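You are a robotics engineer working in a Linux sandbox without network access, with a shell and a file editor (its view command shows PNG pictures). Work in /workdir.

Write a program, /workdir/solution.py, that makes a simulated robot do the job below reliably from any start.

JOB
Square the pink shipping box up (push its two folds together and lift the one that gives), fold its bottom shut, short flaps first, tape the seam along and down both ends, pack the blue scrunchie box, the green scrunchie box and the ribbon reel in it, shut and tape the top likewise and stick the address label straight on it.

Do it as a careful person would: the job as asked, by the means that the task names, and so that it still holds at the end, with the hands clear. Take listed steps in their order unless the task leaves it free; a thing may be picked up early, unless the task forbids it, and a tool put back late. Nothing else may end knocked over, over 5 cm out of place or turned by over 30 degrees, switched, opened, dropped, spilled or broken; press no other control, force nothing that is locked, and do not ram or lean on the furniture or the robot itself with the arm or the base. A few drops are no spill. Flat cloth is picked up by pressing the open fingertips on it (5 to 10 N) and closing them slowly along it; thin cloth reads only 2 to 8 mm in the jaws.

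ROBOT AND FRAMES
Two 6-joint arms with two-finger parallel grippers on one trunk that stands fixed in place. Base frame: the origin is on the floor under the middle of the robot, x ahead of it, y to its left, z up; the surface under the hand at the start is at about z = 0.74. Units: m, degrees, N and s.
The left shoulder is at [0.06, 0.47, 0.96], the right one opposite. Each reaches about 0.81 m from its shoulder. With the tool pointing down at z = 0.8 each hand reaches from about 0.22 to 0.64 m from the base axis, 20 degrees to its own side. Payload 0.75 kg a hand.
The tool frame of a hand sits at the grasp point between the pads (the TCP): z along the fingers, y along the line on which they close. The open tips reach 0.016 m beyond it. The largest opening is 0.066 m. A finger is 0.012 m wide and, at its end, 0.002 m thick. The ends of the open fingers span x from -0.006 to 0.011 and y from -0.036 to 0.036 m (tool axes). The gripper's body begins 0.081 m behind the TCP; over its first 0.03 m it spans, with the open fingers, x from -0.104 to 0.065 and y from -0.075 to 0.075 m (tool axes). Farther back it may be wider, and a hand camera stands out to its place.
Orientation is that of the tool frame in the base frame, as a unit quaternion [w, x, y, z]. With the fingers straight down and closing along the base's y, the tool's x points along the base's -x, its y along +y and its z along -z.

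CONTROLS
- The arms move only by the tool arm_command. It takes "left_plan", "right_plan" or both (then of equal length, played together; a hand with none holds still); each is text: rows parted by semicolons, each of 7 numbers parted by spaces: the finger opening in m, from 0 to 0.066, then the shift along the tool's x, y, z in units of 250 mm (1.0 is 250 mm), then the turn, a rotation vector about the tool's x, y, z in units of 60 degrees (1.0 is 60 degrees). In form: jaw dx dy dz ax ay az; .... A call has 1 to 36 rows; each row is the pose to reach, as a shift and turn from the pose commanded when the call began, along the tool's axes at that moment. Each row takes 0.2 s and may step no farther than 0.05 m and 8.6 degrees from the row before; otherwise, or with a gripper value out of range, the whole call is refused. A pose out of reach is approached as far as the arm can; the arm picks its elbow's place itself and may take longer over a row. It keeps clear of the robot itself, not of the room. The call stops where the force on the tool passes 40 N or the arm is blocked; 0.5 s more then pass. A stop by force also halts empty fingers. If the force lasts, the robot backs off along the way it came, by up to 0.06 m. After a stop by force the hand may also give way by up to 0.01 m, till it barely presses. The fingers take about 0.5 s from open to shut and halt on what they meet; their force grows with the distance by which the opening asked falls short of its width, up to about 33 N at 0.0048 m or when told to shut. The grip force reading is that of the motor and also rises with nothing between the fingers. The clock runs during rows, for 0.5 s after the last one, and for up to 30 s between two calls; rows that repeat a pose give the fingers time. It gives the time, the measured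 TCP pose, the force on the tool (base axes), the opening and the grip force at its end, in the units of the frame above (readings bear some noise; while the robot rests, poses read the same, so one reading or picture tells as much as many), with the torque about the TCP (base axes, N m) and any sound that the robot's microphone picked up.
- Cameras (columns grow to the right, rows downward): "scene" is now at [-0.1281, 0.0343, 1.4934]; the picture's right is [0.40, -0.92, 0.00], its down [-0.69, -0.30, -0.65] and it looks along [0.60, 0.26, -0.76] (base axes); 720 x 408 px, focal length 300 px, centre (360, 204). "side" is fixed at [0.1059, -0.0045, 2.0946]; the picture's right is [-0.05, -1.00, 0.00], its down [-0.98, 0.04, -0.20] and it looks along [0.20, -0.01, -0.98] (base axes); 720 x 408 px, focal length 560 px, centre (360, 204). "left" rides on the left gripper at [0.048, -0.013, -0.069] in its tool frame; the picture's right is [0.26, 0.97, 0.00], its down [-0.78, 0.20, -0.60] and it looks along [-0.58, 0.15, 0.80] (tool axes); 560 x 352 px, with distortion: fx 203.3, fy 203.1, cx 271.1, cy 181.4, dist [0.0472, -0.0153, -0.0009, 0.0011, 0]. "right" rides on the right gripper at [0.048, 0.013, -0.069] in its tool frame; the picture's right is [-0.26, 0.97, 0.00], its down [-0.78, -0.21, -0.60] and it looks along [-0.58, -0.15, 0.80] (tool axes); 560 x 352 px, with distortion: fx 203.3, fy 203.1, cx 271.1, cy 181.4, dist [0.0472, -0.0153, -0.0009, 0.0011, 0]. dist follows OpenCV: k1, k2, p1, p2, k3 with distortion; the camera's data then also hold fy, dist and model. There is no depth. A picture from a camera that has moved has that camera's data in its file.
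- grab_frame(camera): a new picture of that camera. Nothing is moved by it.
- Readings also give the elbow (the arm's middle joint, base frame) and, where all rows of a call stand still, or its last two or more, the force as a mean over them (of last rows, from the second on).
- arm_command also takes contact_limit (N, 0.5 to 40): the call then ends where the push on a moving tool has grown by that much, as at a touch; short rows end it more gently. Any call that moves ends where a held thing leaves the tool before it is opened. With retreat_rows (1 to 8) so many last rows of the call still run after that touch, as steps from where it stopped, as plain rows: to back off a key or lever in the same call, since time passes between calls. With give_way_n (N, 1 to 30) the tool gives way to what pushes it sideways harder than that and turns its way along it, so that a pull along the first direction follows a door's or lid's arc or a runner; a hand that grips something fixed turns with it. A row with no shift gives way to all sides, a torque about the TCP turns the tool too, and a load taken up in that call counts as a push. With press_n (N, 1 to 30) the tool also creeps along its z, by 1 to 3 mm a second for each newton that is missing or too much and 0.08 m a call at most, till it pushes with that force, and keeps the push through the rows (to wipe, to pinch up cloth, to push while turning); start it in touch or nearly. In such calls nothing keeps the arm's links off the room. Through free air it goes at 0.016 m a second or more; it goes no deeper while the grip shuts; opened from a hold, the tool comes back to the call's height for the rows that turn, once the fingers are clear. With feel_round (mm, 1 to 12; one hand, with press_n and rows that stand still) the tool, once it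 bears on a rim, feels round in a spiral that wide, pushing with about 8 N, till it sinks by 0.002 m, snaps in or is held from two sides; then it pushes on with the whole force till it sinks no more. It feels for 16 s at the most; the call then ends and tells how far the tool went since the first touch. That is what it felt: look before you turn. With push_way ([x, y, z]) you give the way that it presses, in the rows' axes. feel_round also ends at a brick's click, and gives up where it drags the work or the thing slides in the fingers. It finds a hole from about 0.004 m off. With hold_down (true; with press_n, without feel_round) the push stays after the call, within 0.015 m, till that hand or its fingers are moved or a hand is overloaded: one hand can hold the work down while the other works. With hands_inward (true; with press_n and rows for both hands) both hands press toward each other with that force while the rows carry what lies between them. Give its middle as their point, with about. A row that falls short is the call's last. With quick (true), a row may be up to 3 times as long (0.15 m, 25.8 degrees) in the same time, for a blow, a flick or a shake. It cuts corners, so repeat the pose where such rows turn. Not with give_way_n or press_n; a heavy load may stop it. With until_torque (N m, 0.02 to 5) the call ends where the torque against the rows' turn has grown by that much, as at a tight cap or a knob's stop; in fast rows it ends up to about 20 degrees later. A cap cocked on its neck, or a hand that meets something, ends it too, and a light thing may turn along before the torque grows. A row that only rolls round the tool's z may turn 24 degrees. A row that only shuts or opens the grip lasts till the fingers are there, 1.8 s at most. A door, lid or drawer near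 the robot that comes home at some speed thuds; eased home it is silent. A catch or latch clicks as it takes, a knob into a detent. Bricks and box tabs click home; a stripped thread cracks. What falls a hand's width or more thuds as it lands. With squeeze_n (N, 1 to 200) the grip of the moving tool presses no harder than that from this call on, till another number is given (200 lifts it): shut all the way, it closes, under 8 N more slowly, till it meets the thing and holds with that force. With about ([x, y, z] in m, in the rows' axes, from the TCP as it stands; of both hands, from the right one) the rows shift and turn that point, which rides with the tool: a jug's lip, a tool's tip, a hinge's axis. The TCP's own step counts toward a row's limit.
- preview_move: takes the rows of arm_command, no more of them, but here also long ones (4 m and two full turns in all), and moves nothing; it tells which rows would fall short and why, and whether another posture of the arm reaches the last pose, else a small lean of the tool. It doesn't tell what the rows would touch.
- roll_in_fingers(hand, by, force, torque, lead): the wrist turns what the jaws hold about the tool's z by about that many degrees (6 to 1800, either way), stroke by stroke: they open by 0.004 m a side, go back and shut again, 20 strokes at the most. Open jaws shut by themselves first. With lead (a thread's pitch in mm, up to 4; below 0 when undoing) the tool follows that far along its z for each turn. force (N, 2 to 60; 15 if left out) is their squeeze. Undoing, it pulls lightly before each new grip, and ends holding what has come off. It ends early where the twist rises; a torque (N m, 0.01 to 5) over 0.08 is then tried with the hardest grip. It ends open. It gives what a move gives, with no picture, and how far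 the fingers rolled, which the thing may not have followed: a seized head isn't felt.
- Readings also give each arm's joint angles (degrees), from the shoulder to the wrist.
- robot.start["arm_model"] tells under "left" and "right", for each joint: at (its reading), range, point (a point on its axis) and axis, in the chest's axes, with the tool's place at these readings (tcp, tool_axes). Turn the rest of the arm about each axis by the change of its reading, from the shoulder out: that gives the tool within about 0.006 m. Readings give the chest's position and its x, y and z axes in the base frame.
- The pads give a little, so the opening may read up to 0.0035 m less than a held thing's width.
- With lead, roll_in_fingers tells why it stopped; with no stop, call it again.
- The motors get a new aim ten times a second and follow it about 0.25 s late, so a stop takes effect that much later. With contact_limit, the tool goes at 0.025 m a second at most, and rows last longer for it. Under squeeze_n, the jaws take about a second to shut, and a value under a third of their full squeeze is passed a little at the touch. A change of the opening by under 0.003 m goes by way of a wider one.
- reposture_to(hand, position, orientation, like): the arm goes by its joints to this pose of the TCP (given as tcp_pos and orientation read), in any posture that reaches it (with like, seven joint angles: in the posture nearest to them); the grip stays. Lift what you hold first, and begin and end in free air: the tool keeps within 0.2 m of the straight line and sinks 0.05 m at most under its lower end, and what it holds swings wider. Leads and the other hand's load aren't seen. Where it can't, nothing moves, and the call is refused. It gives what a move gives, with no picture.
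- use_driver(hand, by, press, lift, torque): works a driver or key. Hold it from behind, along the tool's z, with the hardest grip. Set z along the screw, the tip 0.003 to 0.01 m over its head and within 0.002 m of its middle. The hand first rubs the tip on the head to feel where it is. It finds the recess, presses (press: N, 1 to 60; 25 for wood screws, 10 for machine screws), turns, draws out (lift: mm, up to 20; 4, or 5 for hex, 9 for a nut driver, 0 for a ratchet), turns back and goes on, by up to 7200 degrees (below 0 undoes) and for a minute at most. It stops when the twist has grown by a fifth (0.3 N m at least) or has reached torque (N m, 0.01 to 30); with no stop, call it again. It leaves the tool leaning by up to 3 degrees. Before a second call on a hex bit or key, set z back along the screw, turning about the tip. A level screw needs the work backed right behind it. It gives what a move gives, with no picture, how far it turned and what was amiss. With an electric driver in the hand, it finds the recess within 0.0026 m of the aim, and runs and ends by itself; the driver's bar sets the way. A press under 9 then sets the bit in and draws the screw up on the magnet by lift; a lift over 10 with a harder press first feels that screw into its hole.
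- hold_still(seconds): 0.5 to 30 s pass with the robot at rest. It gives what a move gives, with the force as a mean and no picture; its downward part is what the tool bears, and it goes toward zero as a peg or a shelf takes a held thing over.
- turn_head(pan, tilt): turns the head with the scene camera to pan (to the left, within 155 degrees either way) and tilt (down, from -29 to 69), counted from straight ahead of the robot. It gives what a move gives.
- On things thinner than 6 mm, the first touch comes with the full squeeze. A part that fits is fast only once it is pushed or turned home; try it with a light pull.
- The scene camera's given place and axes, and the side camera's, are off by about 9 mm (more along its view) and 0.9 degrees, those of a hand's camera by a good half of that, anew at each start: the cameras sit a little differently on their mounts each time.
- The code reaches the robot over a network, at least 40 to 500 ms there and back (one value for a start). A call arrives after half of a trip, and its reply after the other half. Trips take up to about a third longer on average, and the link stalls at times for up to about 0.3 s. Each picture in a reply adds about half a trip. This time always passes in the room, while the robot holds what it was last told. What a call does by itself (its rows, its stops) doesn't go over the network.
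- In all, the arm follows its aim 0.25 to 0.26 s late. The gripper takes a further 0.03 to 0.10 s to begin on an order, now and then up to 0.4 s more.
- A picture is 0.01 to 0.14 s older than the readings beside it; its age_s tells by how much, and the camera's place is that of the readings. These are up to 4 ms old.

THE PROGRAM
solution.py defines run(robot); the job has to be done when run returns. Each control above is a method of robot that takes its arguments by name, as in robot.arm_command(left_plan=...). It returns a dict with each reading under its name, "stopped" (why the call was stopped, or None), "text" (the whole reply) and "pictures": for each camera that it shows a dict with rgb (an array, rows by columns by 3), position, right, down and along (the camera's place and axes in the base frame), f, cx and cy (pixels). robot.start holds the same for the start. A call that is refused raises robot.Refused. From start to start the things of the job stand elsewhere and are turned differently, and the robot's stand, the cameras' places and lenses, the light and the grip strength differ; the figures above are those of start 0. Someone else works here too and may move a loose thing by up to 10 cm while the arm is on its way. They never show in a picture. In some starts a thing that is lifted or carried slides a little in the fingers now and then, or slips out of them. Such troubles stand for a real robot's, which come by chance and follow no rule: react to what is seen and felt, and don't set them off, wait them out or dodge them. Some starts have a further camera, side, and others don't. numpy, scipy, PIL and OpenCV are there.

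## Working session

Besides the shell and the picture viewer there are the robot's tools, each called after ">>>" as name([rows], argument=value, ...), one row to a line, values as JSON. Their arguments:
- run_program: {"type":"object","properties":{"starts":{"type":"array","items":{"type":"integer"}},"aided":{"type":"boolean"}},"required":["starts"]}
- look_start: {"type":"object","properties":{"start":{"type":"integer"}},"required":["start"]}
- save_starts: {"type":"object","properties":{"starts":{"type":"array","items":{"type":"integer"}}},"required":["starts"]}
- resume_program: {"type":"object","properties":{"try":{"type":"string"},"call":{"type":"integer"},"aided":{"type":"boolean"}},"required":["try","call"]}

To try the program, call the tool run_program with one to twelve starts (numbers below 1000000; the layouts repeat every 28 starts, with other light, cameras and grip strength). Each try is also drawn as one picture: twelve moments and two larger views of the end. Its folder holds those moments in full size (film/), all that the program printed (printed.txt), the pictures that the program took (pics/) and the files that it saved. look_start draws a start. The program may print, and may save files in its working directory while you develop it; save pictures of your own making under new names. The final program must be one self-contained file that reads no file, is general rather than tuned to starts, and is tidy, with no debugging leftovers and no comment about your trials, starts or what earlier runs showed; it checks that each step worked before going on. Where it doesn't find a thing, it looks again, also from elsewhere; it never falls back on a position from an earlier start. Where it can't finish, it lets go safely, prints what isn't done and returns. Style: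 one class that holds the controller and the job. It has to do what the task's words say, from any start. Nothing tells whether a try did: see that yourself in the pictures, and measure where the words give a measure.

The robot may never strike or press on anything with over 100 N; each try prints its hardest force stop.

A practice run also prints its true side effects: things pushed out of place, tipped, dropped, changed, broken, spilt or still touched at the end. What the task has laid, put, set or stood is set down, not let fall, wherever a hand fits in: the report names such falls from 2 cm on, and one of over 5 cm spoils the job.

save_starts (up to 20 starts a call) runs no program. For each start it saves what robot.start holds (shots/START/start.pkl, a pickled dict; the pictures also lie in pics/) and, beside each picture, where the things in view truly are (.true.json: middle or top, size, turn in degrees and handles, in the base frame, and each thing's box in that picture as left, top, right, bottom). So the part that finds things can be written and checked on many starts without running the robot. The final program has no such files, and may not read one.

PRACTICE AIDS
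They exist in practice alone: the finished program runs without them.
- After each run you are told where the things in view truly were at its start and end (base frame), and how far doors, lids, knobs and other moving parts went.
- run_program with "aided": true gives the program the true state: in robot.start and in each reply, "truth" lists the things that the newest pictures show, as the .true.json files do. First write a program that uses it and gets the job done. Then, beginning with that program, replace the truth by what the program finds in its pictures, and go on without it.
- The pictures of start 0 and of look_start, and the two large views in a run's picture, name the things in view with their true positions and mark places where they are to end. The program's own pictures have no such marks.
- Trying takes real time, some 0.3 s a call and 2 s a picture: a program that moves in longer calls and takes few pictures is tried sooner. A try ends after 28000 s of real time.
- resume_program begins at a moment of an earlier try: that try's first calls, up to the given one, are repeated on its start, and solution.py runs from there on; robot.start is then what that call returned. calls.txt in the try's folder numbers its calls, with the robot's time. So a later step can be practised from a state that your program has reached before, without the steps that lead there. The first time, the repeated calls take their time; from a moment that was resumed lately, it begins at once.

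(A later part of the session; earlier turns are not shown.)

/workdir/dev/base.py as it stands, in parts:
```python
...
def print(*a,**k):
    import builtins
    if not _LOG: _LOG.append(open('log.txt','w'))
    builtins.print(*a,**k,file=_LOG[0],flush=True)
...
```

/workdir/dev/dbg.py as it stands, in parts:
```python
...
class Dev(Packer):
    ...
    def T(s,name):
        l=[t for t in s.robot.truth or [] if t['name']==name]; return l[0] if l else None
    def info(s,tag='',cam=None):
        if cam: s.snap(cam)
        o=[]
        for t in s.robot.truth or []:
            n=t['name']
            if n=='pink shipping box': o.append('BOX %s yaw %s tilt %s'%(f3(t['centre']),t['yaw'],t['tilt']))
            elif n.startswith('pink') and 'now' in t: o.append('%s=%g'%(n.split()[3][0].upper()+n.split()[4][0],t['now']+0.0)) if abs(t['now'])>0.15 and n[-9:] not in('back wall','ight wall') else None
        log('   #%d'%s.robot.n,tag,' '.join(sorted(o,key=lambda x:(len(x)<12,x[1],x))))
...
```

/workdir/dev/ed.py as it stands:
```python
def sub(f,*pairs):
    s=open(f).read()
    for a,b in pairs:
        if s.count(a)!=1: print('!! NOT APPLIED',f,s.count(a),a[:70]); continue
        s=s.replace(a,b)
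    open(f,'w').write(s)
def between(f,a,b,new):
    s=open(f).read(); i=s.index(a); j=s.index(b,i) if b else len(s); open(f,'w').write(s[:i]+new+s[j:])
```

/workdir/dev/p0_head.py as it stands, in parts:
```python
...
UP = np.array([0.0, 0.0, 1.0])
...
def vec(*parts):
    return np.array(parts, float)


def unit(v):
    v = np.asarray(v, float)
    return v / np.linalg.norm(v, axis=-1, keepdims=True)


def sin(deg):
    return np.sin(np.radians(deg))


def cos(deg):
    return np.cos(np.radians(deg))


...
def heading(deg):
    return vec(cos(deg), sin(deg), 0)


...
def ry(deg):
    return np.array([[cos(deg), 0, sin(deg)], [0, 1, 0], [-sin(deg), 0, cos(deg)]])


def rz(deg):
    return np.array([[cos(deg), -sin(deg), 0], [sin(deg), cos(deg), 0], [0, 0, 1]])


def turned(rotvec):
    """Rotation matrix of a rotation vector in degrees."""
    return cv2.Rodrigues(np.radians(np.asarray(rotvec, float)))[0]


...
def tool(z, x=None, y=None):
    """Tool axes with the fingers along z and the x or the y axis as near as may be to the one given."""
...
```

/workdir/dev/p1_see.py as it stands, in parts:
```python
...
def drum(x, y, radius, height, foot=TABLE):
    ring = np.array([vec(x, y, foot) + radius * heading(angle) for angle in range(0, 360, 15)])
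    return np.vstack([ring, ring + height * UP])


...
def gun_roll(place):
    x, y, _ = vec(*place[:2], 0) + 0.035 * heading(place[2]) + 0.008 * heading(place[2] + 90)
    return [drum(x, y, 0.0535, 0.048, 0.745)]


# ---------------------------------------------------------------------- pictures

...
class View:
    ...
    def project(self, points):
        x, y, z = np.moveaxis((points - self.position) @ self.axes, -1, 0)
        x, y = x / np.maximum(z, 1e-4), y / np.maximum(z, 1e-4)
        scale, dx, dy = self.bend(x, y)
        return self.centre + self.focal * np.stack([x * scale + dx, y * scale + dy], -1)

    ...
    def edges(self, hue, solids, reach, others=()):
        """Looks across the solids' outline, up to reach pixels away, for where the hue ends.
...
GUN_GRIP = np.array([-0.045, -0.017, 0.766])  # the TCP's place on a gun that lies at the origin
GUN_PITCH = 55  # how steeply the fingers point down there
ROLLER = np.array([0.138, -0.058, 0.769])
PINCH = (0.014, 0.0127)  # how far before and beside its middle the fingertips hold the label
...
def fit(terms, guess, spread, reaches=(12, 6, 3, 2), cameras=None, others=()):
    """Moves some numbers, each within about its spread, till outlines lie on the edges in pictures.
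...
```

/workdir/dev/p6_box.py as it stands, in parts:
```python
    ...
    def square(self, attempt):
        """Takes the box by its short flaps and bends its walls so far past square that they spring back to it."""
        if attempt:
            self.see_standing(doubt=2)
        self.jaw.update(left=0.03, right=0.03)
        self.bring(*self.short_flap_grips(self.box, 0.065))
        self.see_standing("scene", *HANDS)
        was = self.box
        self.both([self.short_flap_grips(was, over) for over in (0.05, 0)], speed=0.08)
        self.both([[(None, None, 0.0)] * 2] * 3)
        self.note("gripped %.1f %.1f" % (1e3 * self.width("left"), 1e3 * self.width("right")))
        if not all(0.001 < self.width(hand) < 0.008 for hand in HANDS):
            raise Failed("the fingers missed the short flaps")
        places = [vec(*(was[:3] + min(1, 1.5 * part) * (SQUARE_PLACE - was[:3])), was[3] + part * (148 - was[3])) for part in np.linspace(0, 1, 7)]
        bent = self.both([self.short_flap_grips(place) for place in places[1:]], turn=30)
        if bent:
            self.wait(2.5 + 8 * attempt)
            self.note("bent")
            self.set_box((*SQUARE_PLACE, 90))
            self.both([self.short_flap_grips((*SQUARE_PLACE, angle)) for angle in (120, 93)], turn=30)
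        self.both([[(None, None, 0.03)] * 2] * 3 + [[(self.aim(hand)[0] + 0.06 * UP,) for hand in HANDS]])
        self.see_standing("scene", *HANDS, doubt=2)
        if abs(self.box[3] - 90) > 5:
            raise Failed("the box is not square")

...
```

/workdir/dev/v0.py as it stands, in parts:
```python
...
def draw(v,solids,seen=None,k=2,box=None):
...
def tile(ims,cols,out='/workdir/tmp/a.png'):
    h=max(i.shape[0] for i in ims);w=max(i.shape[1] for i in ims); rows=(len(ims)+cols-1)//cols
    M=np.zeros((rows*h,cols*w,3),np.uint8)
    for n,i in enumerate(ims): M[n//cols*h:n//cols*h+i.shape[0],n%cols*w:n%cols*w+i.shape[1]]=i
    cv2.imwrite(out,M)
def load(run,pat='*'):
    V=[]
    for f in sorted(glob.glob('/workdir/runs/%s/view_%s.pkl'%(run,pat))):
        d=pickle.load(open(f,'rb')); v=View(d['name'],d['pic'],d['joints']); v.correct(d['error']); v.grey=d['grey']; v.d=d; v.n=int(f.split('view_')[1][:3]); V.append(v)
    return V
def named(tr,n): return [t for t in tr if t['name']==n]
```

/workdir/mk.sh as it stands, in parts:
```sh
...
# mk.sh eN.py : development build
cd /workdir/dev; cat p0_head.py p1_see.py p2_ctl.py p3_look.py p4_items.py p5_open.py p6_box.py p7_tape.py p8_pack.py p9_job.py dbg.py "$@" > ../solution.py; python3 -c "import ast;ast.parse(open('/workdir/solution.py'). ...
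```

```bash
cd /workdir/runs; grep -vE "BOX|>> heard" 084_start7/log.txt | cut -c1-130
```

```text
   #156 free at [133 -47] true [141 -0 -47] lean 9.9 (hand 9.9) yaw 4 tilt 91 box 1 w21.9 gf21 Fe0 
   #157 w1 10 0 at [102 -25] true [119 1 -25] lean 11.8 (hand 8.8) yaw 9 tilt 92 box 1 w22.3 gf21 Fe4 
   #158    out at [135 -48] true [146 -0 -48] lean 11.3 (hand 9.8) yaw 11 tilt 92 box 1 w21.9 gf20 Fe-2 
   #159 w1 10 10 at [94 -26] true [119 1 -27] lean 14.6 (hand 9.0) yaw 11 tilt 93 box 1 w23.0 gf21 Fe5 
   #160    out at [134 -47] true [148 -1 -49] lean 11.5 (hand 9.6) yaw 13 tilt 93 box 1 w21.9 gf21 Fe-1 
   #161 w1 10 20 at [86 -26] true [120 2 -29] lean 17.4 (hand 9.4) yaw 9 tilt 93 box 1 w23.6 gf21 Fe6  r
   #162    out at [135 -47] true [152 1 -52] lean 12.4 (hand 9.9) yaw 16 tilt 94 box 1 w22.1 gf21 Fe-1  r snap
   #163 w1 3 10 at [94 -25] true [121 2 -34] lean 8.1 (hand 2.2) yaw 29 tilt 94 box 1 w23.0 gf21 Fe3 
   #164    out at [133 -47] true [150 0 -54] lean 12.3 (hand 9.6) yaw 19 tilt 95 box 1 w22.3 gf21 Fe1 
   #165 w1 3 25 at [82 -26] true [119 2 -36] lean 11.6 (hand 2.6) yaw 19 tilt 94 box 1 w24.1 gf21 Fe6  r
   #166    out at [134 -47] true [154 1 -56] lean 13.3 (hand 9.8) yaw 22 tilt 95 box 1 w22.4 gf21 Fe1  r snap
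   #167 top at [29 6] true [78 3 10] lean 32.7 (hand 20.9) yaw 5 tilt 89 box 1 w24.8 gf22 Fe8  r r
   #172 edge at [-104 1] true [-57 4 10] lean 39.3 (hand 27.9) yaw 5 tilt 89 box 1 w24.8 gf20 Fe12  r r r r
   #173 free at [-142 -19] true [-122 -3 -19] lean 52.3 (hand 49.9) yaw 2 tilt 93 box 1 w21.9 gf20 Fe20 
   #174 w2 54 -6 at [-129 -25] true [-125 3 -29] lean 52.1 (hand 51.3) yaw -2 tilt 96 box 11 w22.3 gf21 Fe-21  snap, r
   #175    down at [-124 -48] true [-126 4 -52] lean 58.6 (hand 58.3) yaw -3 tilt 97 box 17 w22.3 gf21 Fe15  r
   #177 w2 62 0 at [-117 -21] true [-125 5 -23] lean 60.7 (hand 60.0) yaw -4 tilt 97 box 24 w22.3 gf21 Fe-12  r
   #178    down at [-117 -48] true [-125 3 -49] lean 65.7 (hand 65.4) yaw -2 tilt 97 box 24 w22.3 gf21 Fe-10  r
   #180 w2 68 0 at [-116 -22] true [-124 1 -22] lean 67.0 (hand 66.4) yaw -1 tilt 97 box 24 w22.3 gf21 Fe-12  r
   #181    down at [-114 -50] true [-124 7 -50] lean 69.4 (hand 69.1) yaw -3 tilt 97 box 26 w22.3 gf21 Fe-9  r
   #183 w2 68 8 at [-114 -23] true [-124 7 -23] lean 66.4 (hand 65.7) yaw -4 tilt 97 box 26 w22.1 gf21 Fe-12  r
   #184    down at [-108 -45] true [-125 11 -46] lean 68.3 (hand 67.8) yaw -6 tilt 97 box 33 w22.3 gf21 Fe3  r
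   #186 w2 54 8 at [-108 -21] true [-127 14 -26] lean 52.7 (hand 52.9) yaw -7 tilt 96 box 33 w22.3 gf21 Fe-13  r
   #187    down at [-108 -48] true [-125 12 -50] lean 59.2 (hand 58.8) yaw -8 tilt 97 box 33 w22.3 gf21 Fe14  r
   ERR gun [2 1] 0.4
regrip 55 (-0.04, -0.017, 0.759)
   gun slip -2.7 [-1 -1 1 1 1] ag [75 71] model-true [-2 -5 -4] fit-true [-2 -4 -1] tilt 88
   #204 free at [134 -45] true [141 3 -46] lean 9.4 (hand 9.7) yaw 6 tilt 91 box 2 w21.9 gf21 Fe-1 
   #205 w1 10 0 at [104 -26] true [119 20 -26] lean 9.5 (hand 8.9) yaw 11 tilt 91 box -3 w21.9 gf21 Fe4 
   #206    out at [134 -46] true [146 20 -47] lean 10.0 (hand 10.0) yaw 11 tilt 91 box -3 w21.9 gf21 Fe1 
   #207 w1 10 10 at [94 -27] true [120 30 -28] lean 11.8 (hand 8.8) yaw 12 tilt 91 box -8 w22.4 gf21 Fe5 
   #208    out at [134 -46] true [150 35 -48] lean 10.1 (hand 9.9) yaw 12 tilt 91 box -8 w21.9 gf21 Fe-0 
   ERR gun [4 2] 0.7
regrip 47 (-0.043, -0.017, 0.759)
   gun slip -8.5 [3 -1 0 2 -2] ag [62 61] model-true [-4 0 5] fit-true [-5 -4 2] tilt 82
   #223 free at [133 -46] true [143 3 -49] lean 9.7 (hand 10.0) yaw 0 tilt 90 box 2 w21.9 gf21 Fe-1 
   #224 w1 10 0 at [101 -25] true [119 17 -28] lean 9.8 (hand 8.5) yaw 6 tilt 90 box -2 w21.9 gf21 Fe3 
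   #225    out at [134 -45] true [150 17 -48] lean 10.4 (hand 9.7) yaw 3 tilt 90 box -2 w21.9 gf21 Fe-0 
   #226 w1 10 10 at [90 -25] true [118 36 -28] lean 11.4 (hand 8.4) yaw 3 tilt 88 box -9 w22.6 gf21 Fe4 
   #227    out at [133 -45] true [151 41 -50] lean 10.0 (hand 9.8) yaw 6 tilt 90 box -9 w21.8 gf21 Fe-1 
```

```bash
cd /workdir/dev
cat > w5.py <<'E'
from v0 import *
def held():
    out=[]
    for k in (1,3,4,5,6,7,8,10,13,14,16):
        for v in load('083_start%d'%k,'*scene'):
            g=named(v.d['truth'],'red tape gun')
            if g and g[0]['centre'][2]>0.95: v.k=k; v.g=g[0]; out.append(v)
    return out
if __name__=='__main__':
    V=held(); ims=[]
    for v in V:
        if (v.k,v.n) in[(7,153),(7,162),(5,138),(4,139)] or v.k==10 and 270<v.n<284 or v.k==4 and v.n<142:
            c=v.project(vec(*v.g['centre'])); ims.append(draw(v,None,k=2,box=(c[0]-60,max(0,c[1]-75),c[0]+60,c[1]+75))); print(v.k,v.n,v.g['tilt'])
    tile(ims,4)
E
python3 w5.py
```

```text
4 139 87
4 141 87
5 138 90
7 153 90
7 162 90
10 274 95
10 276 96
10 283 96
```

View /workdir/tmp/a.png

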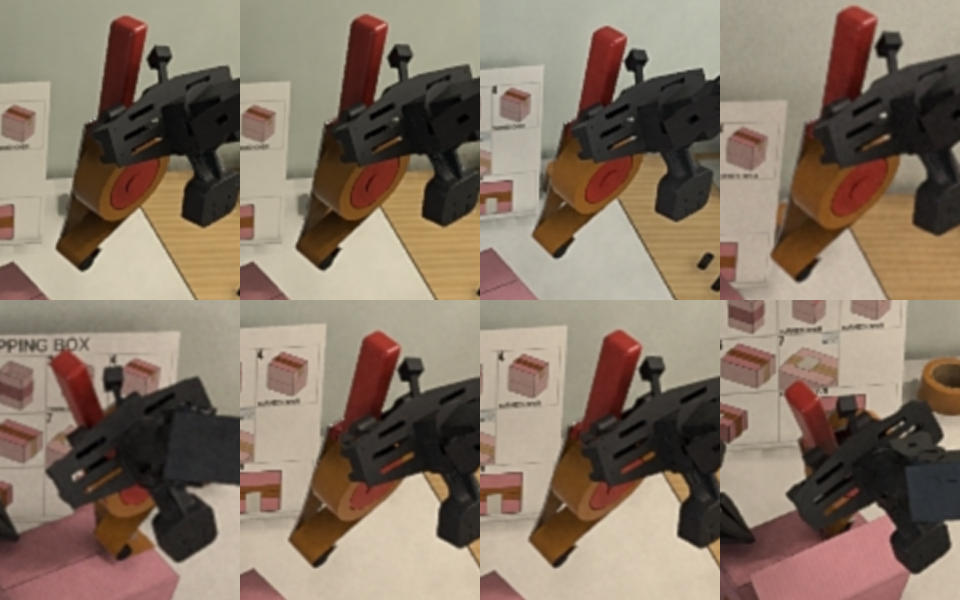

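```bash
cd /workdir/dev; python3 - <<'E'
from ed import *
sub('p1_see.py',("# ---------------------------------------------------------------------- pictures","""def gun_tape(place):
    \"\"\"The roll, and the tape from there round the roller.\"\"\"
    nose = np.vstack([drum(*ROLLER[:2], 0.012, 0.048, 0.745)[::2], drum(0.06, -0.05, 0.0005, 0.048, 0.745)[::12]])
    return [*gun_roll(place), vec(*place[:2], 0) + nose @ rz(place[2]).T]


# ---------------------------------------------------------------------- pictures"""),("ROLLER = np.array([0.138, -0.058, 0.769])","ROLLER = np.array([0.141, -0.051, 0.769])"))
E
cat > w6.py <<'E'
from w5 import *
def see(v,multi=True):
    p,R=v.d['tools']['right']; u=heading(0); axes=tool(cos(55)*u-sin(55)*UP,x=-u).T@ry(3)
    def placed(points,s): return p+s[4:]+(points-GUN_GRIP+vec(s[2],0,s[3]))@(R@axes@ry(s[0])@rz(s[1])).T
    terms=[(v,hue,lambda s,shape=shape:[placed(x,s) for x in shape((0,0,0))]) for hue,shape in((red,gun_handle),(amber,gun_tape))]
    best=None
    for a,w in ((0,0),(-7,0),(7,0),(0,0.01),(0,-0.01)):
        g=np.zeros(7); g[0]=a; g[3]=w
        s,sd,ag=fit(terms,g,(5,1.2,0.006,0.005,0.0025,0.0025,0.0025),(12,8,5,3,2))
        if best is None or ag.sum()>best[1].sum()+0.05: best=s,ag
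        if best[1].min()>0.5: break
    return best,placed,terms
ims=[];prev=None
for v in held():
    if v.g['centre'][1]>-0.28 or prev==(v.k,v.n-2): continue
    prev=(v.k,v.n)
    (s,ag),placed,terms=see(v); b=v.d['box']; e,n=heading(b[2]),heading(b[2]+90); F=np.array([e,n,UP]); g=v.g
    d=unit(vec(*g['centre'])-g['handles'][0]); w=unit(-n-d*(d@-n)); u=turned(-10.8*w)@d; vv=np.cross(w,u); tr=vec(*g['centre'])+0.141*u-0.051*vv
    tb=named(v.d['truth'],'pink shipping box'); be=F@(vec(*b[:2],0)-(vec(*tb[0]['centre'][:2],0)+(1 if tb[0]['centre'][2]>.8 else -1)*0.0765*heading(tb[0]['yaw']+90))) if tb else 0*e
    print(v.k,v.n,'%.1f %.1f'%tuple(s[:2]),(s[2:]*1e3).round(),(ag*100).round(),'model',(1e3*(F@(placed(ROLLER,0*s)-tr)-be)).round(),'fit',(1e3*(F@(placed(ROLLER,s)-tr)-be)).round(),g['tilt'])
    if (v.k,v.n) in((4,139),(7,153),(10,274),(6,156)):
        c=v.project(vec(*g['centre'])); ims.append(draw(v,terms[1][2](s),v.edges(amber,terms[1][2](s),2),k=3,box=(c[0]-45,max(0,c[1]-45),c[0]+45,c[1]+65)))
tile(ims,4)
E
python3 w6.py
```

```text
1 149 -2.4 -0.3 [-3. -4.  1.  1.  0.] [73. 44.] model [ 7.  6. -8.] fit [ 5.  4. -4.] 88
3 122 0.2 0.3 [-2. -6.  1.  1.  0.] [86. 57.] model [ 0. -8. -5.] fit [ 0.  0. -4.] 90
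3 248 -1.1 0.3 [-1. -5.  1.  1.  0.] [89. 47.] model [ 3. -1. -6.] fit [ 4.  1. -4.] 90
4 139 -1.4 0.7 [-6. -1.  1. -1.  1.] [58. 75.] model [  7.   4. -12.] fit [ 9.  0. -5.] 87
4 178 -0.6 1.0 [-4.  0.  0. -1.  1.] [63. 76.] model [  1.   4. -12.] fit [ 5.  2. -7.] 87
4 217 -1.1 0.9 [-7.  0.  0. -1.  1.] [64. 79.] model [  3.   5. -13.] fit [ 5.  1. -5.] 87
4 344 -1.8 0.4 [-5. -0.  0. -1.  1.] [71. 53.] model [ 5.  7. -9.] fit [ 7.  2. -3.] 88
4 383 -1.4 0.4 [-7. -1.  1. -1.  1.] [69. 53.] model [  3.   2. -11.] fit [ 4. -1. -3.] 88
4 422 -2.0 0.1 [-8. -1.  1. -1.  2.] [73. 47.] model [  4.   2. -14.] fit [ 3. -3. -4.] 88
5 138 0.3 0.7 [-3. -2.  1.  0.  0.] [83. 53.] model [ 3. -3. -6.] fit [ 5.  1. -2.] 90
5 177 0.4 0.7 [-3. -3.  1.  0.  0.] [87. 61.] model [ 2. -6. -6.] fit [ 4. -1. -3.] 90
6 156 0.8 0.3 [-9.  3.  0. -3.  2.] [72. 50.] model [  8.  -4. -11.] fit [10. -5.  0.] 89
6 196 -1.1 1.2 [-8.  3.  0. -3.  2.] [72. 55.] model [  3.   4. -13.] fit [ 7. -3. -3.] 87
6 235 0.6 1.0 [-10.   3.   0.  -3.   2.] [76. 49.] model [  4.   1. -15.] fit [ 8. -1. -3.] 88
7 153 -0.5 0.9 [-4. -0.  1. -1.  1.] [83. 52.] model [ 1.  0. -6.] fit [ 5. -1. -1.] 90
7 195 -0.5 1.1 [-3. -0.  1. -2.  1.] [80. 51.] model [ 2. -3. -6.] fit [ 7. -4. -1.] 90
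7 234 0.3 1.2 [-3. -1.  1. -2.  1.] [83. 54.] model [ 2. -5. -5.] fit [ 7. -3. -0.] 91
8 130 0.1 0.5 [-3.  1.  0. -1.  1.] [83. 50.] model [ 1. -6. -5.] fit [ 3. -7. -1.] 90
10 145 -0.2 0.5 [-6. -9.  2.  2.  1.] [78. 58.] model [  3. -14.  -9.] fit [ 3. -3. -2.] 90
10 274 4.5 1.0 [ -5. -11.   2.   2.   1.] [89. 37.] model [  4. -28.  -9.] fit [ 5.  0. -3.] 95
10 313 0.7 0.8 [-5. -7.  2.  1.  1.] [85. 43.] model [  1. -13.  -8.] fit [ 2. -1. -3.] 91
13 139 0.5 0.2 [-2. -3.  0.  1.  0.] [84. 63.] model [11. -9. -7.] fit [11. -3. -5.] 91
14 144 -1.6 0.6 [-5. -0.  0. -1.  1.] [81. 64.] model [ 3. -1. -5.] fit [ 5. -6.  1.] 89
14 273 0.3 0.8 [-7. -3.  1. -0.  1.] [83. 54.] model [  3.   1. -10.] fit [ 5.  6. -1.] 91
16 165 0.3 0.3 [-1. -1.  0.  0.  0.] [86. 58.] model [ 0. -8. -4.] fit [ 1. -6. -3.] 91
```

```bash
cd /workdir/dev; wc -l p*.py dbg.py; cat ../mk.sh; cat p7_tape.py
```

```text
   189 p0_head.py
   387 p1_see.py
   288 p2_ctl.py
   152 p3_look.py
   114 p4_items.py
   172 p5_open.py
   165 p6_box.py
   139 p7_tape.py
   165 p8_pack.py
    31 p9_job.py
   157 dbg.py
  1959 total
#!/bin/bash
# mk.sh eN.py : development build
cd /workdir/dev; cat p0_head.py p1_see.py p2_ctl.py p3_look.py p4_items.py p5_open.py p6_box.py p7_tape.py p8_pack.py p9_job.py dbg.py "$@" > ../solution.py; python3 -c "import ast;ast.parse(open('/workdir/solution.py').read())"

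    # ------------------------------------------------------------------ taping

    def gun_grip_at(self, place):
        """Pose of the right hand on the handle of a gun that lies at this place."""
        u = heading(place[2])
        return vec(*place[:2], 0) + rz(place[2]) @ GUN_GRIP, tool(cos(GUN_PITCH) * u - sin(GUN_PITCH) * UP, x=-u)

    def take_gun(self, attempt):
        if attempt:
            self.survey("gun", hands=["right"])
        seen = self.things["gun"]
        p, R = self.gun_grip_at(seen)
        self.jaw["right"] = 0.05
        self.bring(right=(p - 0.06 * R[:, 2] + 0.06 * UP, R @ ry(-10)), raised=True)
        if not self.confirm("gun", self.look("right")) or np.linalg.norm(self.things["gun"][:2] - seen[:2]) > 0.02:
            raise Failed("the tape gun is no longer where it was")
        self.err("gun")
        place = self.things["gun"]
        p, R = self.gun_grip_at(place)
        self.move("right", p - 0.045 * R[:, 2], R, speed=0.1)
        self.learn("right")
        if not self.move("right", p, speed=0.06) or not self.clasp("right", 0.019, 0.025):
            raise Failed("the fingers missed the tape gun's handle")
        self.gun_axes = R.T @ rz(place[2]) @ ry(3)
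        if self.gun_home is None:
            self.gun_home = place
        body = np.vstack([*gun_handle((0, 0, 0)), gun_roll((0, 0, 0))[0][::3], ROLLER + 0.027 * UP, ROLLER - 0.027 * UP])
        self.carried["right"] = 0.3, self.gun_axes @ vec(0.07, 0.015, 0), (body - GUN_GRIP) @ self.gun_axes.T
        self.contact["right"] = self.gun_axes @ (ROLLER - GUN_GRIP)
        del self.walls["gun"]
        self.carry("right", "tape gun", 0.015, [(p + 0.02 * UP,), (p + 0.12 * UP, R @ ry(-20))], speed=0.08)

    def return_gun(self):
        p, R = self.gun_grip_at(self.gun_home)
        self.bring(right=(p + 0.12 * UP, R @ ry(-20)), raised=True)
        self.go(right=[(p + 0.02 * UP, R), (p + 0.001 * UP,)], speed=0.06)
        self.carried["right"], self.contact["right"] = None, TIP
        self.grip("right", 0.05)
        self.go(right=[(p - 0.05 * R[:, 2],), (p - 0.06 * R[:, 2] + 0.1 * UP, R @ ry(-15))])
        self.put_on_map("gun", self.gun_home)

    def gun_pose(self, along, height, lean, against=0.0, down=0.0):
        """Way point of the right hand that has the roller's middle this far along the seam and over the flaps,
        and pushes with it along the seam and down. The gun is turned off square only as far as the arm needs."""
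        c, e, n = self.frame()
        square = np.column_stack([sin(lean) * e - cos(lean) * UP, cos(lean) * e + sin(lean) * UP, -n]) @ self.gun_axes.T
        for turn in range(10):
            R = rz(-turn * np.sign(along)) @ square
            p = c + along * e + (0.003 + height) * UP - R @ self.contact["right"]
            q = inverse("right", p, R, vec(0, 0, 0, 0, -1e6, 0))
            if q is not None and q[2] > 28 and q[3] > 0 and within_limits(q - self.offset["right"], 2):
                break
        return p, R, None, against * e - down * UP

    def see_held_gun(self):
        """Measures how the gun sits in the hand."""
        view, (p, R) = self.look("scene"), self.here("right")

        def placed(points, slip):
            return p + slip[3:] + (points - GUN_GRIP + vec(slip[1], 0, slip[2])) @ (R @ self.gun_axes @ ry(slip[0])).T

        terms = [(view, hue, lambda slip, shape=shape: [placed(shape((0, 0, 0))[0], slip)]) for hue, shape in THINGS["gun"][4]]
        slip, _, agree = fit(terms, np.zeros(6), (4, 0.004, 0.003, 0.003, 0.003, 0.003), (10, 6, 3, 2))
        self.gun_note(slip, agree, placed)
        if agree.mean() > 0.3:
            self.contact["right"] = (placed(ROLLER, slip) - p) @ R
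            self.gun_axes = self.gun_axes @ ry(slip[0])

    def roll(self, *spots, speed=0.035):
        """Takes the roller through these spots (see gun_pose)."""
        self.carry("right", "tape gun", 0.015, [self.gun_pose(*spot) for spot in spots], speed=speed, turn=15)
        self.roll_note()

    def lay_tape(self, attempt):
        """With the left hand holding the flaps: rolls tape up the right end, along the seam and down the left end.
        True if it went on in one piece."""
        wall, top, push = END + 0.005 - 0.002 * attempt, 0.006 - 0.001 * attempt, 9
        self.bring(right=self.gun_pose(END + 0.03, 0.055, 10), raised=True)
        self.see_held_gun()
        self.go(left=(None, None, None, -22 * UP))
        self.see_standing()
        self.save("t%d" % self.upright)
        self.roll((END + 0.031, 0.03, 10), (END + 0.025, -0.045, 10), speed=0.08)
        self.learn("right")
        self.roll((wall, -0.045, 10), (wall, -0.045, 10, -push), (wall, -0.002, 10, -push))
        self.heard = []
        self.roll((END + 0.004, 0.016, 10), (END - 0.008, 0.015, 11), (END - 0.01, top + 0.001, 13, 0, push), (0.024, top, 20, 0, push))
        c, e, n = self.frame()
        slant = tool(0.65 * e - 0.55 * n - 0.52 * UP, x=-UP)
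        spot = c - 0.05 * e + 0.056 * n + 0.003 * UP - slant @ TIP
        self.shift("left", 0.04 * UP)
        self.go(left=[(spot + 0.035 * UP, slant, 0.0)])
        self.go(left=[(spot + 0.012 * UP,), (spot,), (spot, None, None, -20 * UP)], speed=0.05)
        self.see_standing()
        self.roll((-0.06, top - 0.002, 25, 0, push), (-END + 0.004, top - 0.003, 28, 0, push))
        self.roll((-END - 0.012, top - 0.001, 28, 0, 4), (-END - 0.03, 0.006, 32), (-END - 0.028, -0.004, 48), (-END - 0.027, -0.016, 52))
        self.roll((-wall - 0.005, -0.017, 54), (-wall - 0.005, -0.017, 54, push))
        whole = "snap" not in self.heard
        self.roll((-wall - 0.003, -0.03, 58, push), (-wall - 0.002, -0.044, 61, push))
        self.roll((-wall - 0.005, -0.044, 61), (-END - 0.03, -0.04, 52), (-END - 0.04, -0.025, 35), (-END - 0.035, 0.04, 20))
        self.roll((0, 0.06, 20), (0.1, 0.06, 10), speed=0.08)
        self.shift("left", 0.06 * UP)
        return whole

    def tape_missing(self):
        """The parts of the box on which the cameras see no tape where it should be."""
        c, e, n = self.frame()
        self.jaw.update(dict.fromkeys(HANDS, OPEN))
        self.bring(*[(c - 0.18 * inward + 0.085 * UP, tool(cos(70) * inward - sin(70) * UP, x=-inward)) for inward in (e, -e)])
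        views = {hand: self.look(hand) for hand in HANDS}
        self.park(*HANDS)
        self.see_standing()
        c, e, n = self.frame()
        parts = {"seam": (self.look("scene"), [c + along * e + 0.004 * UP for along in np.linspace(-0.09, 0.09, 19)])}
        for hand in HANDS:
            parts[hand + " end"] = views[hand], [c + MIRROR[hand] * END * e - down * UP for down in np.linspace(0.012, 0.032, 5)]
        self.tape_note(parts)
        return [name for name, (view, line) in parts.items()
                if np.mean([view.share(amber, spot + np.outer((-0.005, 0, 0.005), n)).mean() > 0.3 for spot in line]) < 0.9]

    def tape(self, attempt):
        """Tapes the shut flaps and puts the gun back."""
        if attempt:
            self.see_standing()
            hold, slant = self.seam_hold()
            self.jaw["left"] = OPEN
            self.bring(left=(hold + 0.07 * UP, slant), raised=True)
            self.go(left=[(hold + 0.012 * UP,), (hold,), (hold, None, None, -10 * UP)], speed=0.06)
        self.persist(self.take_gun, ["right"])
        try:
            whole = self.lay_tape(attempt)
        finally:
            self.return_gun()
        missing = self.tape_missing()
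        if missing:
            raise Failed("no tape is seen on the " + " and the ".join(missing))
        if not whole:
            raise Failed("the tape tore on the way")
```

```bash
cd /workdir/dev; cat p2_ctl.py
```

```text
class Packer:
    def __init__(self, robot):
        self.robot = robot
        self.last = robot.start
        self.offset = {h: np.zeros(6) for h in HANDS}  # true joint angles less the readings
        self.trim = {h: np.zeros((2, 6)) for h in HANDS}  # learnt lag of each joint, going down and up
        self.way = {h: np.zeros(6) for h in HANDS}  # which way each joint last went, -1 to 1
        self.carried = {h: None for h in HANDS}
        self.jaw = {h: OPEN for h in HANDS}
        self.force = {h: FREE for h in HANDS}  # the push that the tool is to exert
        self.contact = {h: TIP for h in HANDS}  # where it does so, in the tool frame
        self.joints = {h: self.read_joints(h) for h in HANDS}  # true angles aimed at
        self.sent = {h: self.read_pose(h) for h in HANDS}  # the pose that the robot was told
        self.unsure = set(HANDS)  # hands whose told pose is not exactly known
        self.heard = []
        self.error = {"left": np.zeros(12), "right": np.zeros(12), "scene": np.zeros(6)}  # see View.correct
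        self.grey = {}
        self.things = {}  # name: x, y and yaw
        self.walls = {"table": [(0.5, 0, 0, 2, 2, TABLE)], "platform": [(-0.11, 0, 0, 0.6, 2, 0.838)]}  # see gap_to
        self.edges = None  # the table's near x and left y
        self.leaflet = 0.53  # nothing tall stands nearer than this
        self.box = None  # the opened box's middle (x, y), its yaw and the angle between its walls
        self.upright = False
        self.flaps = np.zeros(4)  # see standing_carton
        self.gun_axes = self.gun_home = None  # the held gun's axes in the tool frame, and where it first lay

    # ------------------------------------------------------------------ arm control

    def read_joints(self, hand):
        """The joint angles as read; the tool's pose gives them with less noise."""
        q = np.delete(np.array(self.last[hand + "_joint angles"], float), 2)
        steady = inverse(hand, *self.read_pose(hand), q)
        return steady if steady is not None and np.abs(steady - q).max() < 0.6 else q

    def read_pose(self, hand):
        w, x, y, z = self.last[hand + "_orientation"]
        return vec(*self.last[hand + "_tcp_pos"]), Rotation.from_quat([x, y, z, w]).as_matrix()

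    def here(self, hand):
        """Where the tool truly is."""
        q = self.read_joints(hand)
        p, R = forward(hand, q + self.offset[hand])
        return p + self.read_pose(hand)[0] - forward(hand, q)[0], R

    def aim(self, hand):
        return forward(hand, self.joints[hand])

    def short(self, hand):
        """How far the tool lies off its aim: what it touches pushes it this way."""
        return self.here(hand)[0] - self.aim(hand)[0]

    def tip(self, hand):
        p, R = self.here(hand)
        return p + R @ TIP

    def span(self):
        return np.linalg.norm(self.tip("left") - self.tip("right"))

    def width(self, hand):
        return self.last[hand + "_gripper_width"]

    def command_for(self, hand, q, way, force):
        """The pose to ask for so that the soft joints come to the true angles q, and push with that force."""
        loads = joint_loads(hand, q, self.carried[hand])
        down, up = self.trim[hand]
        lag = SAG * loads - way * (DRAG + DRAG_PER_LOAD * np.abs(loads)) + (up + down + way * (up - down)) / 2
        asked = q - self.offset[hand] - lag + GIVE * joint_efforts(hand, q, force, self.contact[hand])
        asked[2] = max(asked[2], 14.0)
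        return forward(hand, asked)

    def reach(self, hand, p, R, like=None):
        q = inverse(hand, p, R, like)
        if q is None or not within_limits(q - self.offset[hand]):
            raise Unreachable(f"the {hand} hand cannot reach {np.round(p, 3)}")
        return q

    def play(self, tracks, **options):
        """Runs tracks (hand: list of true joint angles, opening and push) together. False if the robot stopped."""
        count = max(len(track) for track in tracks.values())
        state = {h: (self.sent[h], self.joints[h], self.way[h]) for h in tracks}
        rows = []
        for k in range(count):
            goal, parts = {}, 1
            for hand, track in tracks.items():
                q, jaw, force = track[min(k, len(track) - 1)]
                pose, before, way = state[hand][:3]
                way = np.clip(way + 6 * (q - before) / DRAG, -1, 1)
                goal[hand] = (self.command_for(hand, q, way, force), q, way, jaw, force)
                parts = max(parts, np.linalg.norm(goal[hand][0][0] - pose[0]) / 0.048,
                            np.linalg.norm(turn_of(pose[1].T @ goal[hand][0][1])) / 8.4)
            parts = int(np.ceil(parts))
            for i in range(1, parts + 1):
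                rows.append({h: (blend(state[h][0], goal[h][0], i / parts), *goal[h][1:]) for h in tracks})
            state = goal
        calls = int(np.ceil(len(rows) / 36))
        for k in range(calls):
            if not self.send(rows[k * len(rows) // calls:(k + 1) * len(rows) // calls], options):
                return False
        return True

    def send(self, rows, options):
        plans = {}
        for hand in rows[0]:
            p0, R0 = self.sent[hand]
            numbers = [(jaw, *(R0.T @ (p - p0) / 0.25), *(turn_of(R0.T @ R) / 60))
                       for (p, R), _, _, jaw, _ in (row[hand] for row in rows)]
            plans[hand + "_plan"] = "; ".join(" ".join(f"{x:.5f}" for x in row) for row in numbers)
        self.last = self.robot.arm_command(**plans, **options)
        for hand in rows[0]:
            self.sent[hand], self.joints[hand], self.way[hand], self.jaw[hand], self.force[hand] = rows[-1][hand]
        self.heard += re.findall(r"\w+", " ".join(re.findall(r"heard:(.*)", self.last["text"])))
        astray = [h for h in rows[0] if np.linalg.norm(self.short(h)) > 0.008 and f"{h} hand out of reach" in self.last["text"]]
        for hand in rows[0] if self.last["stopped"] else astray:
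            self.joints[hand] = self.read_joints(hand) + self.offset[hand]
            self.way[hand], self.force[hand] = np.zeros(6), FREE
            self.sent[hand] = self.read_pose(hand)
            self.unsure.add(hand)
        return not self.last["stopped"] and not astray

    def lines(self, ways, speed, turn):
        """Tracks for straight lines through (position, axes, opening, push); None or left out means unchanged."""
        now = {h: (*self.aim(h), self.jaw[h], self.force[h]) for h in ways}
        q = {h: self.joints[h] for h in ways}
        tracks = {h: [] for h in ways}
        for k in range(max(len(way) for way in ways.values())):
            goal, steps = {}, 1
            for hand, way in ways.items():
                given = (*(way[k] if k < len(way) else ()), None, None, None, None)
                goal[hand] = tuple(old if new is None else new for old, new in zip(now[hand], given))
                steps = max(steps, np.linalg.norm(goal[hand][0] - now[hand][0]) / (0.2 * speed),
                            np.linalg.norm(goal[hand][3] - now[hand][3]) / 4,
                            np.linalg.norm(turn_of(now[hand][1].T @ goal[hand][1])) / (0.2 * turn))
            steps = int(np.ceil(steps - 1e-6))
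            for hand in ways:
                for i in range(1, steps + 1):
                    q[hand] = self.reach(hand, *blend(now[hand], goal[hand], i / steps), q[hand])
                    tracks[hand].append((q[hand], goal[hand][2], now[hand][3] + i / steps * (goal[hand][3] - now[hand][3])))
            now = goal
        return tracks

    def go(self, left=None, right=None, speed=0.15, turn=36, **options):
        ways = {h: w if isinstance(w, list) else [w] for h, w in zip(HANDS, (left, right)) if w}
        return self.play(self.lines(ways, speed, turn), **options)

    def both(self, pairs, **options):
        return self.go(left=[pair[0] for pair in pairs], right=[pair[1] for pair in pairs], **options)

    def move(self, hand, p=None, R=None, jaw=None, **options):
        return self.go(**{hand: (p, R, jaw)}, **options)

    def shift(self, hand, by, **options):
        return self.go(**{hand: (self.aim(hand)[0] + by, None, None, FREE)}, **options)

    def grip(self, hand, jaw, **options):
        return self.play({hand: [(self.joints[hand], jaw, self.force[hand])] * 2}, **options)

    def clasp(self, hand, thinnest, thickest):
        """Shuts the fingers; true if they hold something of the right width."""
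        self.grip(hand, 0)
        if not thinnest < self.width(hand) < thickest:
            self.grip(hand, 0)
        return thinnest < self.width(hand) < thickest

    def carry(self, hand, name, thinnest, way, **options):
        if not self.go(**{hand: way}, **options) or self.width(hand) < thinnest:
            raise Failed(f"the {name} did not stay in the {hand} hand, or it met something")

    def learn(self, *hands):
        """After a move through free air: takes what each joint still lags into its trim."""
        for hand in hands:
            error = np.clip(self.read_joints(hand) + self.offset[hand] - self.joints[hand], -0.6, 0.6)
            self.trim[hand][0] += 0.6 * error * (self.way[hand] < -0.9)
            self.trim[hand][1] += 0.6 * error * (self.way[hand] > 0.9)

    def wait(self, seconds):
        self.last = self.robot.hold_still(seconds=seconds)

    def jump(self, hand, q):
        """Lets the robot go to these joint angles by itself, which also makes the told pose known."""
        way = np.clip(6 * (q - self.joints[hand]) / DRAG, -1, 1)
        pose = self.command_for(hand, q, way, FREE)
        x, y, z, w = Rotation.from_matrix(pose[1]).as_quat()
        try:
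            self.last = self.robot.reposture_to(hand=hand, position=pose[0].tolist(),
                                                orientation=[float(v) for v in (w, x, y, z)],
                                                like=np.insert(q - self.offset[hand], 2, 0).tolist())
        except self.robot.Refused:
            return False
        self.sent[hand], self.joints[hand], self.way[hand], self.force[hand] = pose, q, way, FREE
        self.unsure.discard(hand)
        return True

    # ------------------------------------------------------------------ ways through the room

    def room(self, hand, p, R, jaw=None, ignore=()):
        """How far the hand in this pose keeps from everything."""
        points = p + hand_points(hand, self.jaw[hand] if jaw is None else jaw) @ R.T
        if self.carried[hand]:
            points = np.vstack([points, p + self.carried[hand][2] @ R.T])
        x, y, z = points.T
        gaps = [gap_to(wall, points) for name, walls in self.walls.items() if name not in ignore for wall in walls]
        return float(np.min([*gaps, np.max([0.8 * (self.leaflet - x) + 0.5 * (z - TABLE), y - 0.06, z - 1.01], axis=0)]))

    def fits(self, hand, poses, raised=False, jaw=None, ignore=(), stretch=0.58):
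        """The least room along these poses; below 0 also where the arm cannot follow them with ease."""
        try:
            q, least = self.posture(hand, *poses[0][:2], raised), 1.0
            for p, R, *_ in poses:
                before, q = q, self.reach(hand, p, R, q)
                far = np.linalg.norm(p - 0.2 * R[:, 2] - SHOULDER[hand])
                if far > stretch or np.abs(q - before).max() > 100 or not within_limits(q, 7) or abs(q[4]) < 6:
                    return -1.0
                least = min(least, self.room(hand, p, R, jaw, ignore))
            return least
        except Unreachable:
            return -1.0

    def posture(self, hand, p, R, raised=False):
        """Joint angles for a pose, with the wrist bent down or raised."""
        return self.reach(hand, p, R, vec(0, 0, 0, 0, -1e6 if raised else 1e6, 0))

    def sweep(self, hand, *postures):
        """The track through these joint angles with all joints turning evenly."""
        track, start = [], self.joints[hand]
        for q in postures:
            steps = int(np.ceil((np.abs(q - start) / (4.5, 4.5, 4.5, 7, 7, 8)).max() - 0.01))
            track += [(start + (q - start) * (i + 1) / steps, self.jaw[hand], FREE) for i in range(steps)]
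            start = q
        return track or [(start, self.jaw[hand], FREE)]

    def route(self, hand, goal):
        """A track to the joint angles goal that keeps clear of everything, rising on the way as far as needed."""
        ends = [(*forward(hand, q), q) for q in (self.joints[hand], goal)]
        rooms = [self.room(hand, p, R) for p, R, _ in ends]
        options = []
        for rise, inward, roll_first in product(np.arange(0, 0.29, 0.04), (0, 0.5), (0, 0.5, -0.5)):
            level = min(p[2] for p, _, _ in ends) + rise
            over = [inverse(hand, p + max(level - p[2], 0) * (UP + inward * unit((SHOULDER[hand] - p) * (1, 1, 0))), R, q)
                    for p, R, q in ends]
            if any(q is None or not within_limits(q - self.offset[hand]) for q in over):
                continue
            middle = over[0] + (over[1] - over[0]) * (0.5 + roll_first * vec(0, 0, 0, 1, -1, 0))
            track = self.sweep(hand, over[0], middle, over[1], goal)
            spare = 1.0
            for q, *_ in track:
                p, R = forward(hand, q)
                needed = min(0.025, *(room + 0.3 * np.linalg.norm(p - end[0]) for room, end in zip(rooms, ends)))
                spare = min(spare, self.room(hand, p, R) - needed)
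            if spare > -0.003:
                return track
            options.append((spare, len(options), track))
        return max(options)[2] if options else self.sweep(hand, goal)

    def travel(self, **goals):
        """Takes hands through free air to these joint angles."""
        for attempt in range(3):
            for hand in self.unsure & set(goals):
                self.jump(hand, self.read_joints(hand) + self.offset[hand] - vec(0, 1, 0, 0, 0, 0))
            self.play({hand: self.route(hand, q) for hand, q in goals.items()})
            off = {hand: np.abs(self.read_joints(hand) + self.offset[hand] - q) for hand, q in goals.items()}
            for hand in goals:
                if np.linalg.norm(self.short(hand)) < 0.01 and hand not in self.unsure and off[hand].max() > 25:
                    self.jump(hand, goals[hand])
            if all(np.linalg.norm(self.here(hand)[0] - forward(hand, q)[0]) < 0.012 for hand, q in goals.items()):
                return self.learn(*goals)
            self.unsure.update(goals)
        raise Failed("an arm does not get where it is sent")

    def bring(self, left=None, right=None, raised=False):
        """Takes hands through free air to these poses."""
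        self.travel(**{hand: self.posture(hand, *pose[:2], raised) for hand, pose in zip(HANDS, (left, right)) if pose})

    def park(self, *hands):
        """Takes hands out of the scene camera's view of the table."""
        self.travel(**{h: self.posture(h, vec(0.27, -0.39 * MIRROR[h] - 0.02, 1.08), tool(-UP, x=vec(-1, 0, 0))) for h in hands})

    def withdraw(self, *hands):
        """Lets go, backs hands away from whatever they touch, and parks them."""
        for hand in hands:
            if 0.0008 < self.width(hand) and self.jaw[hand] == 0:
                self.grip(hand, min(self.width(hand) + 0.016, OPEN))
            self.carried[hand] = None
            p, R = self.aim(hand)
            for away in (0.04 * UP - 0.05 * R[:, 2], -0.05 * R[:, 2]):
                if self.room(hand, p, R) < 0.03 and inverse(hand, p + away, R) is not None:
                    self.shift(hand, away, speed=0.08)
                    break
        self.park(*hands)
```

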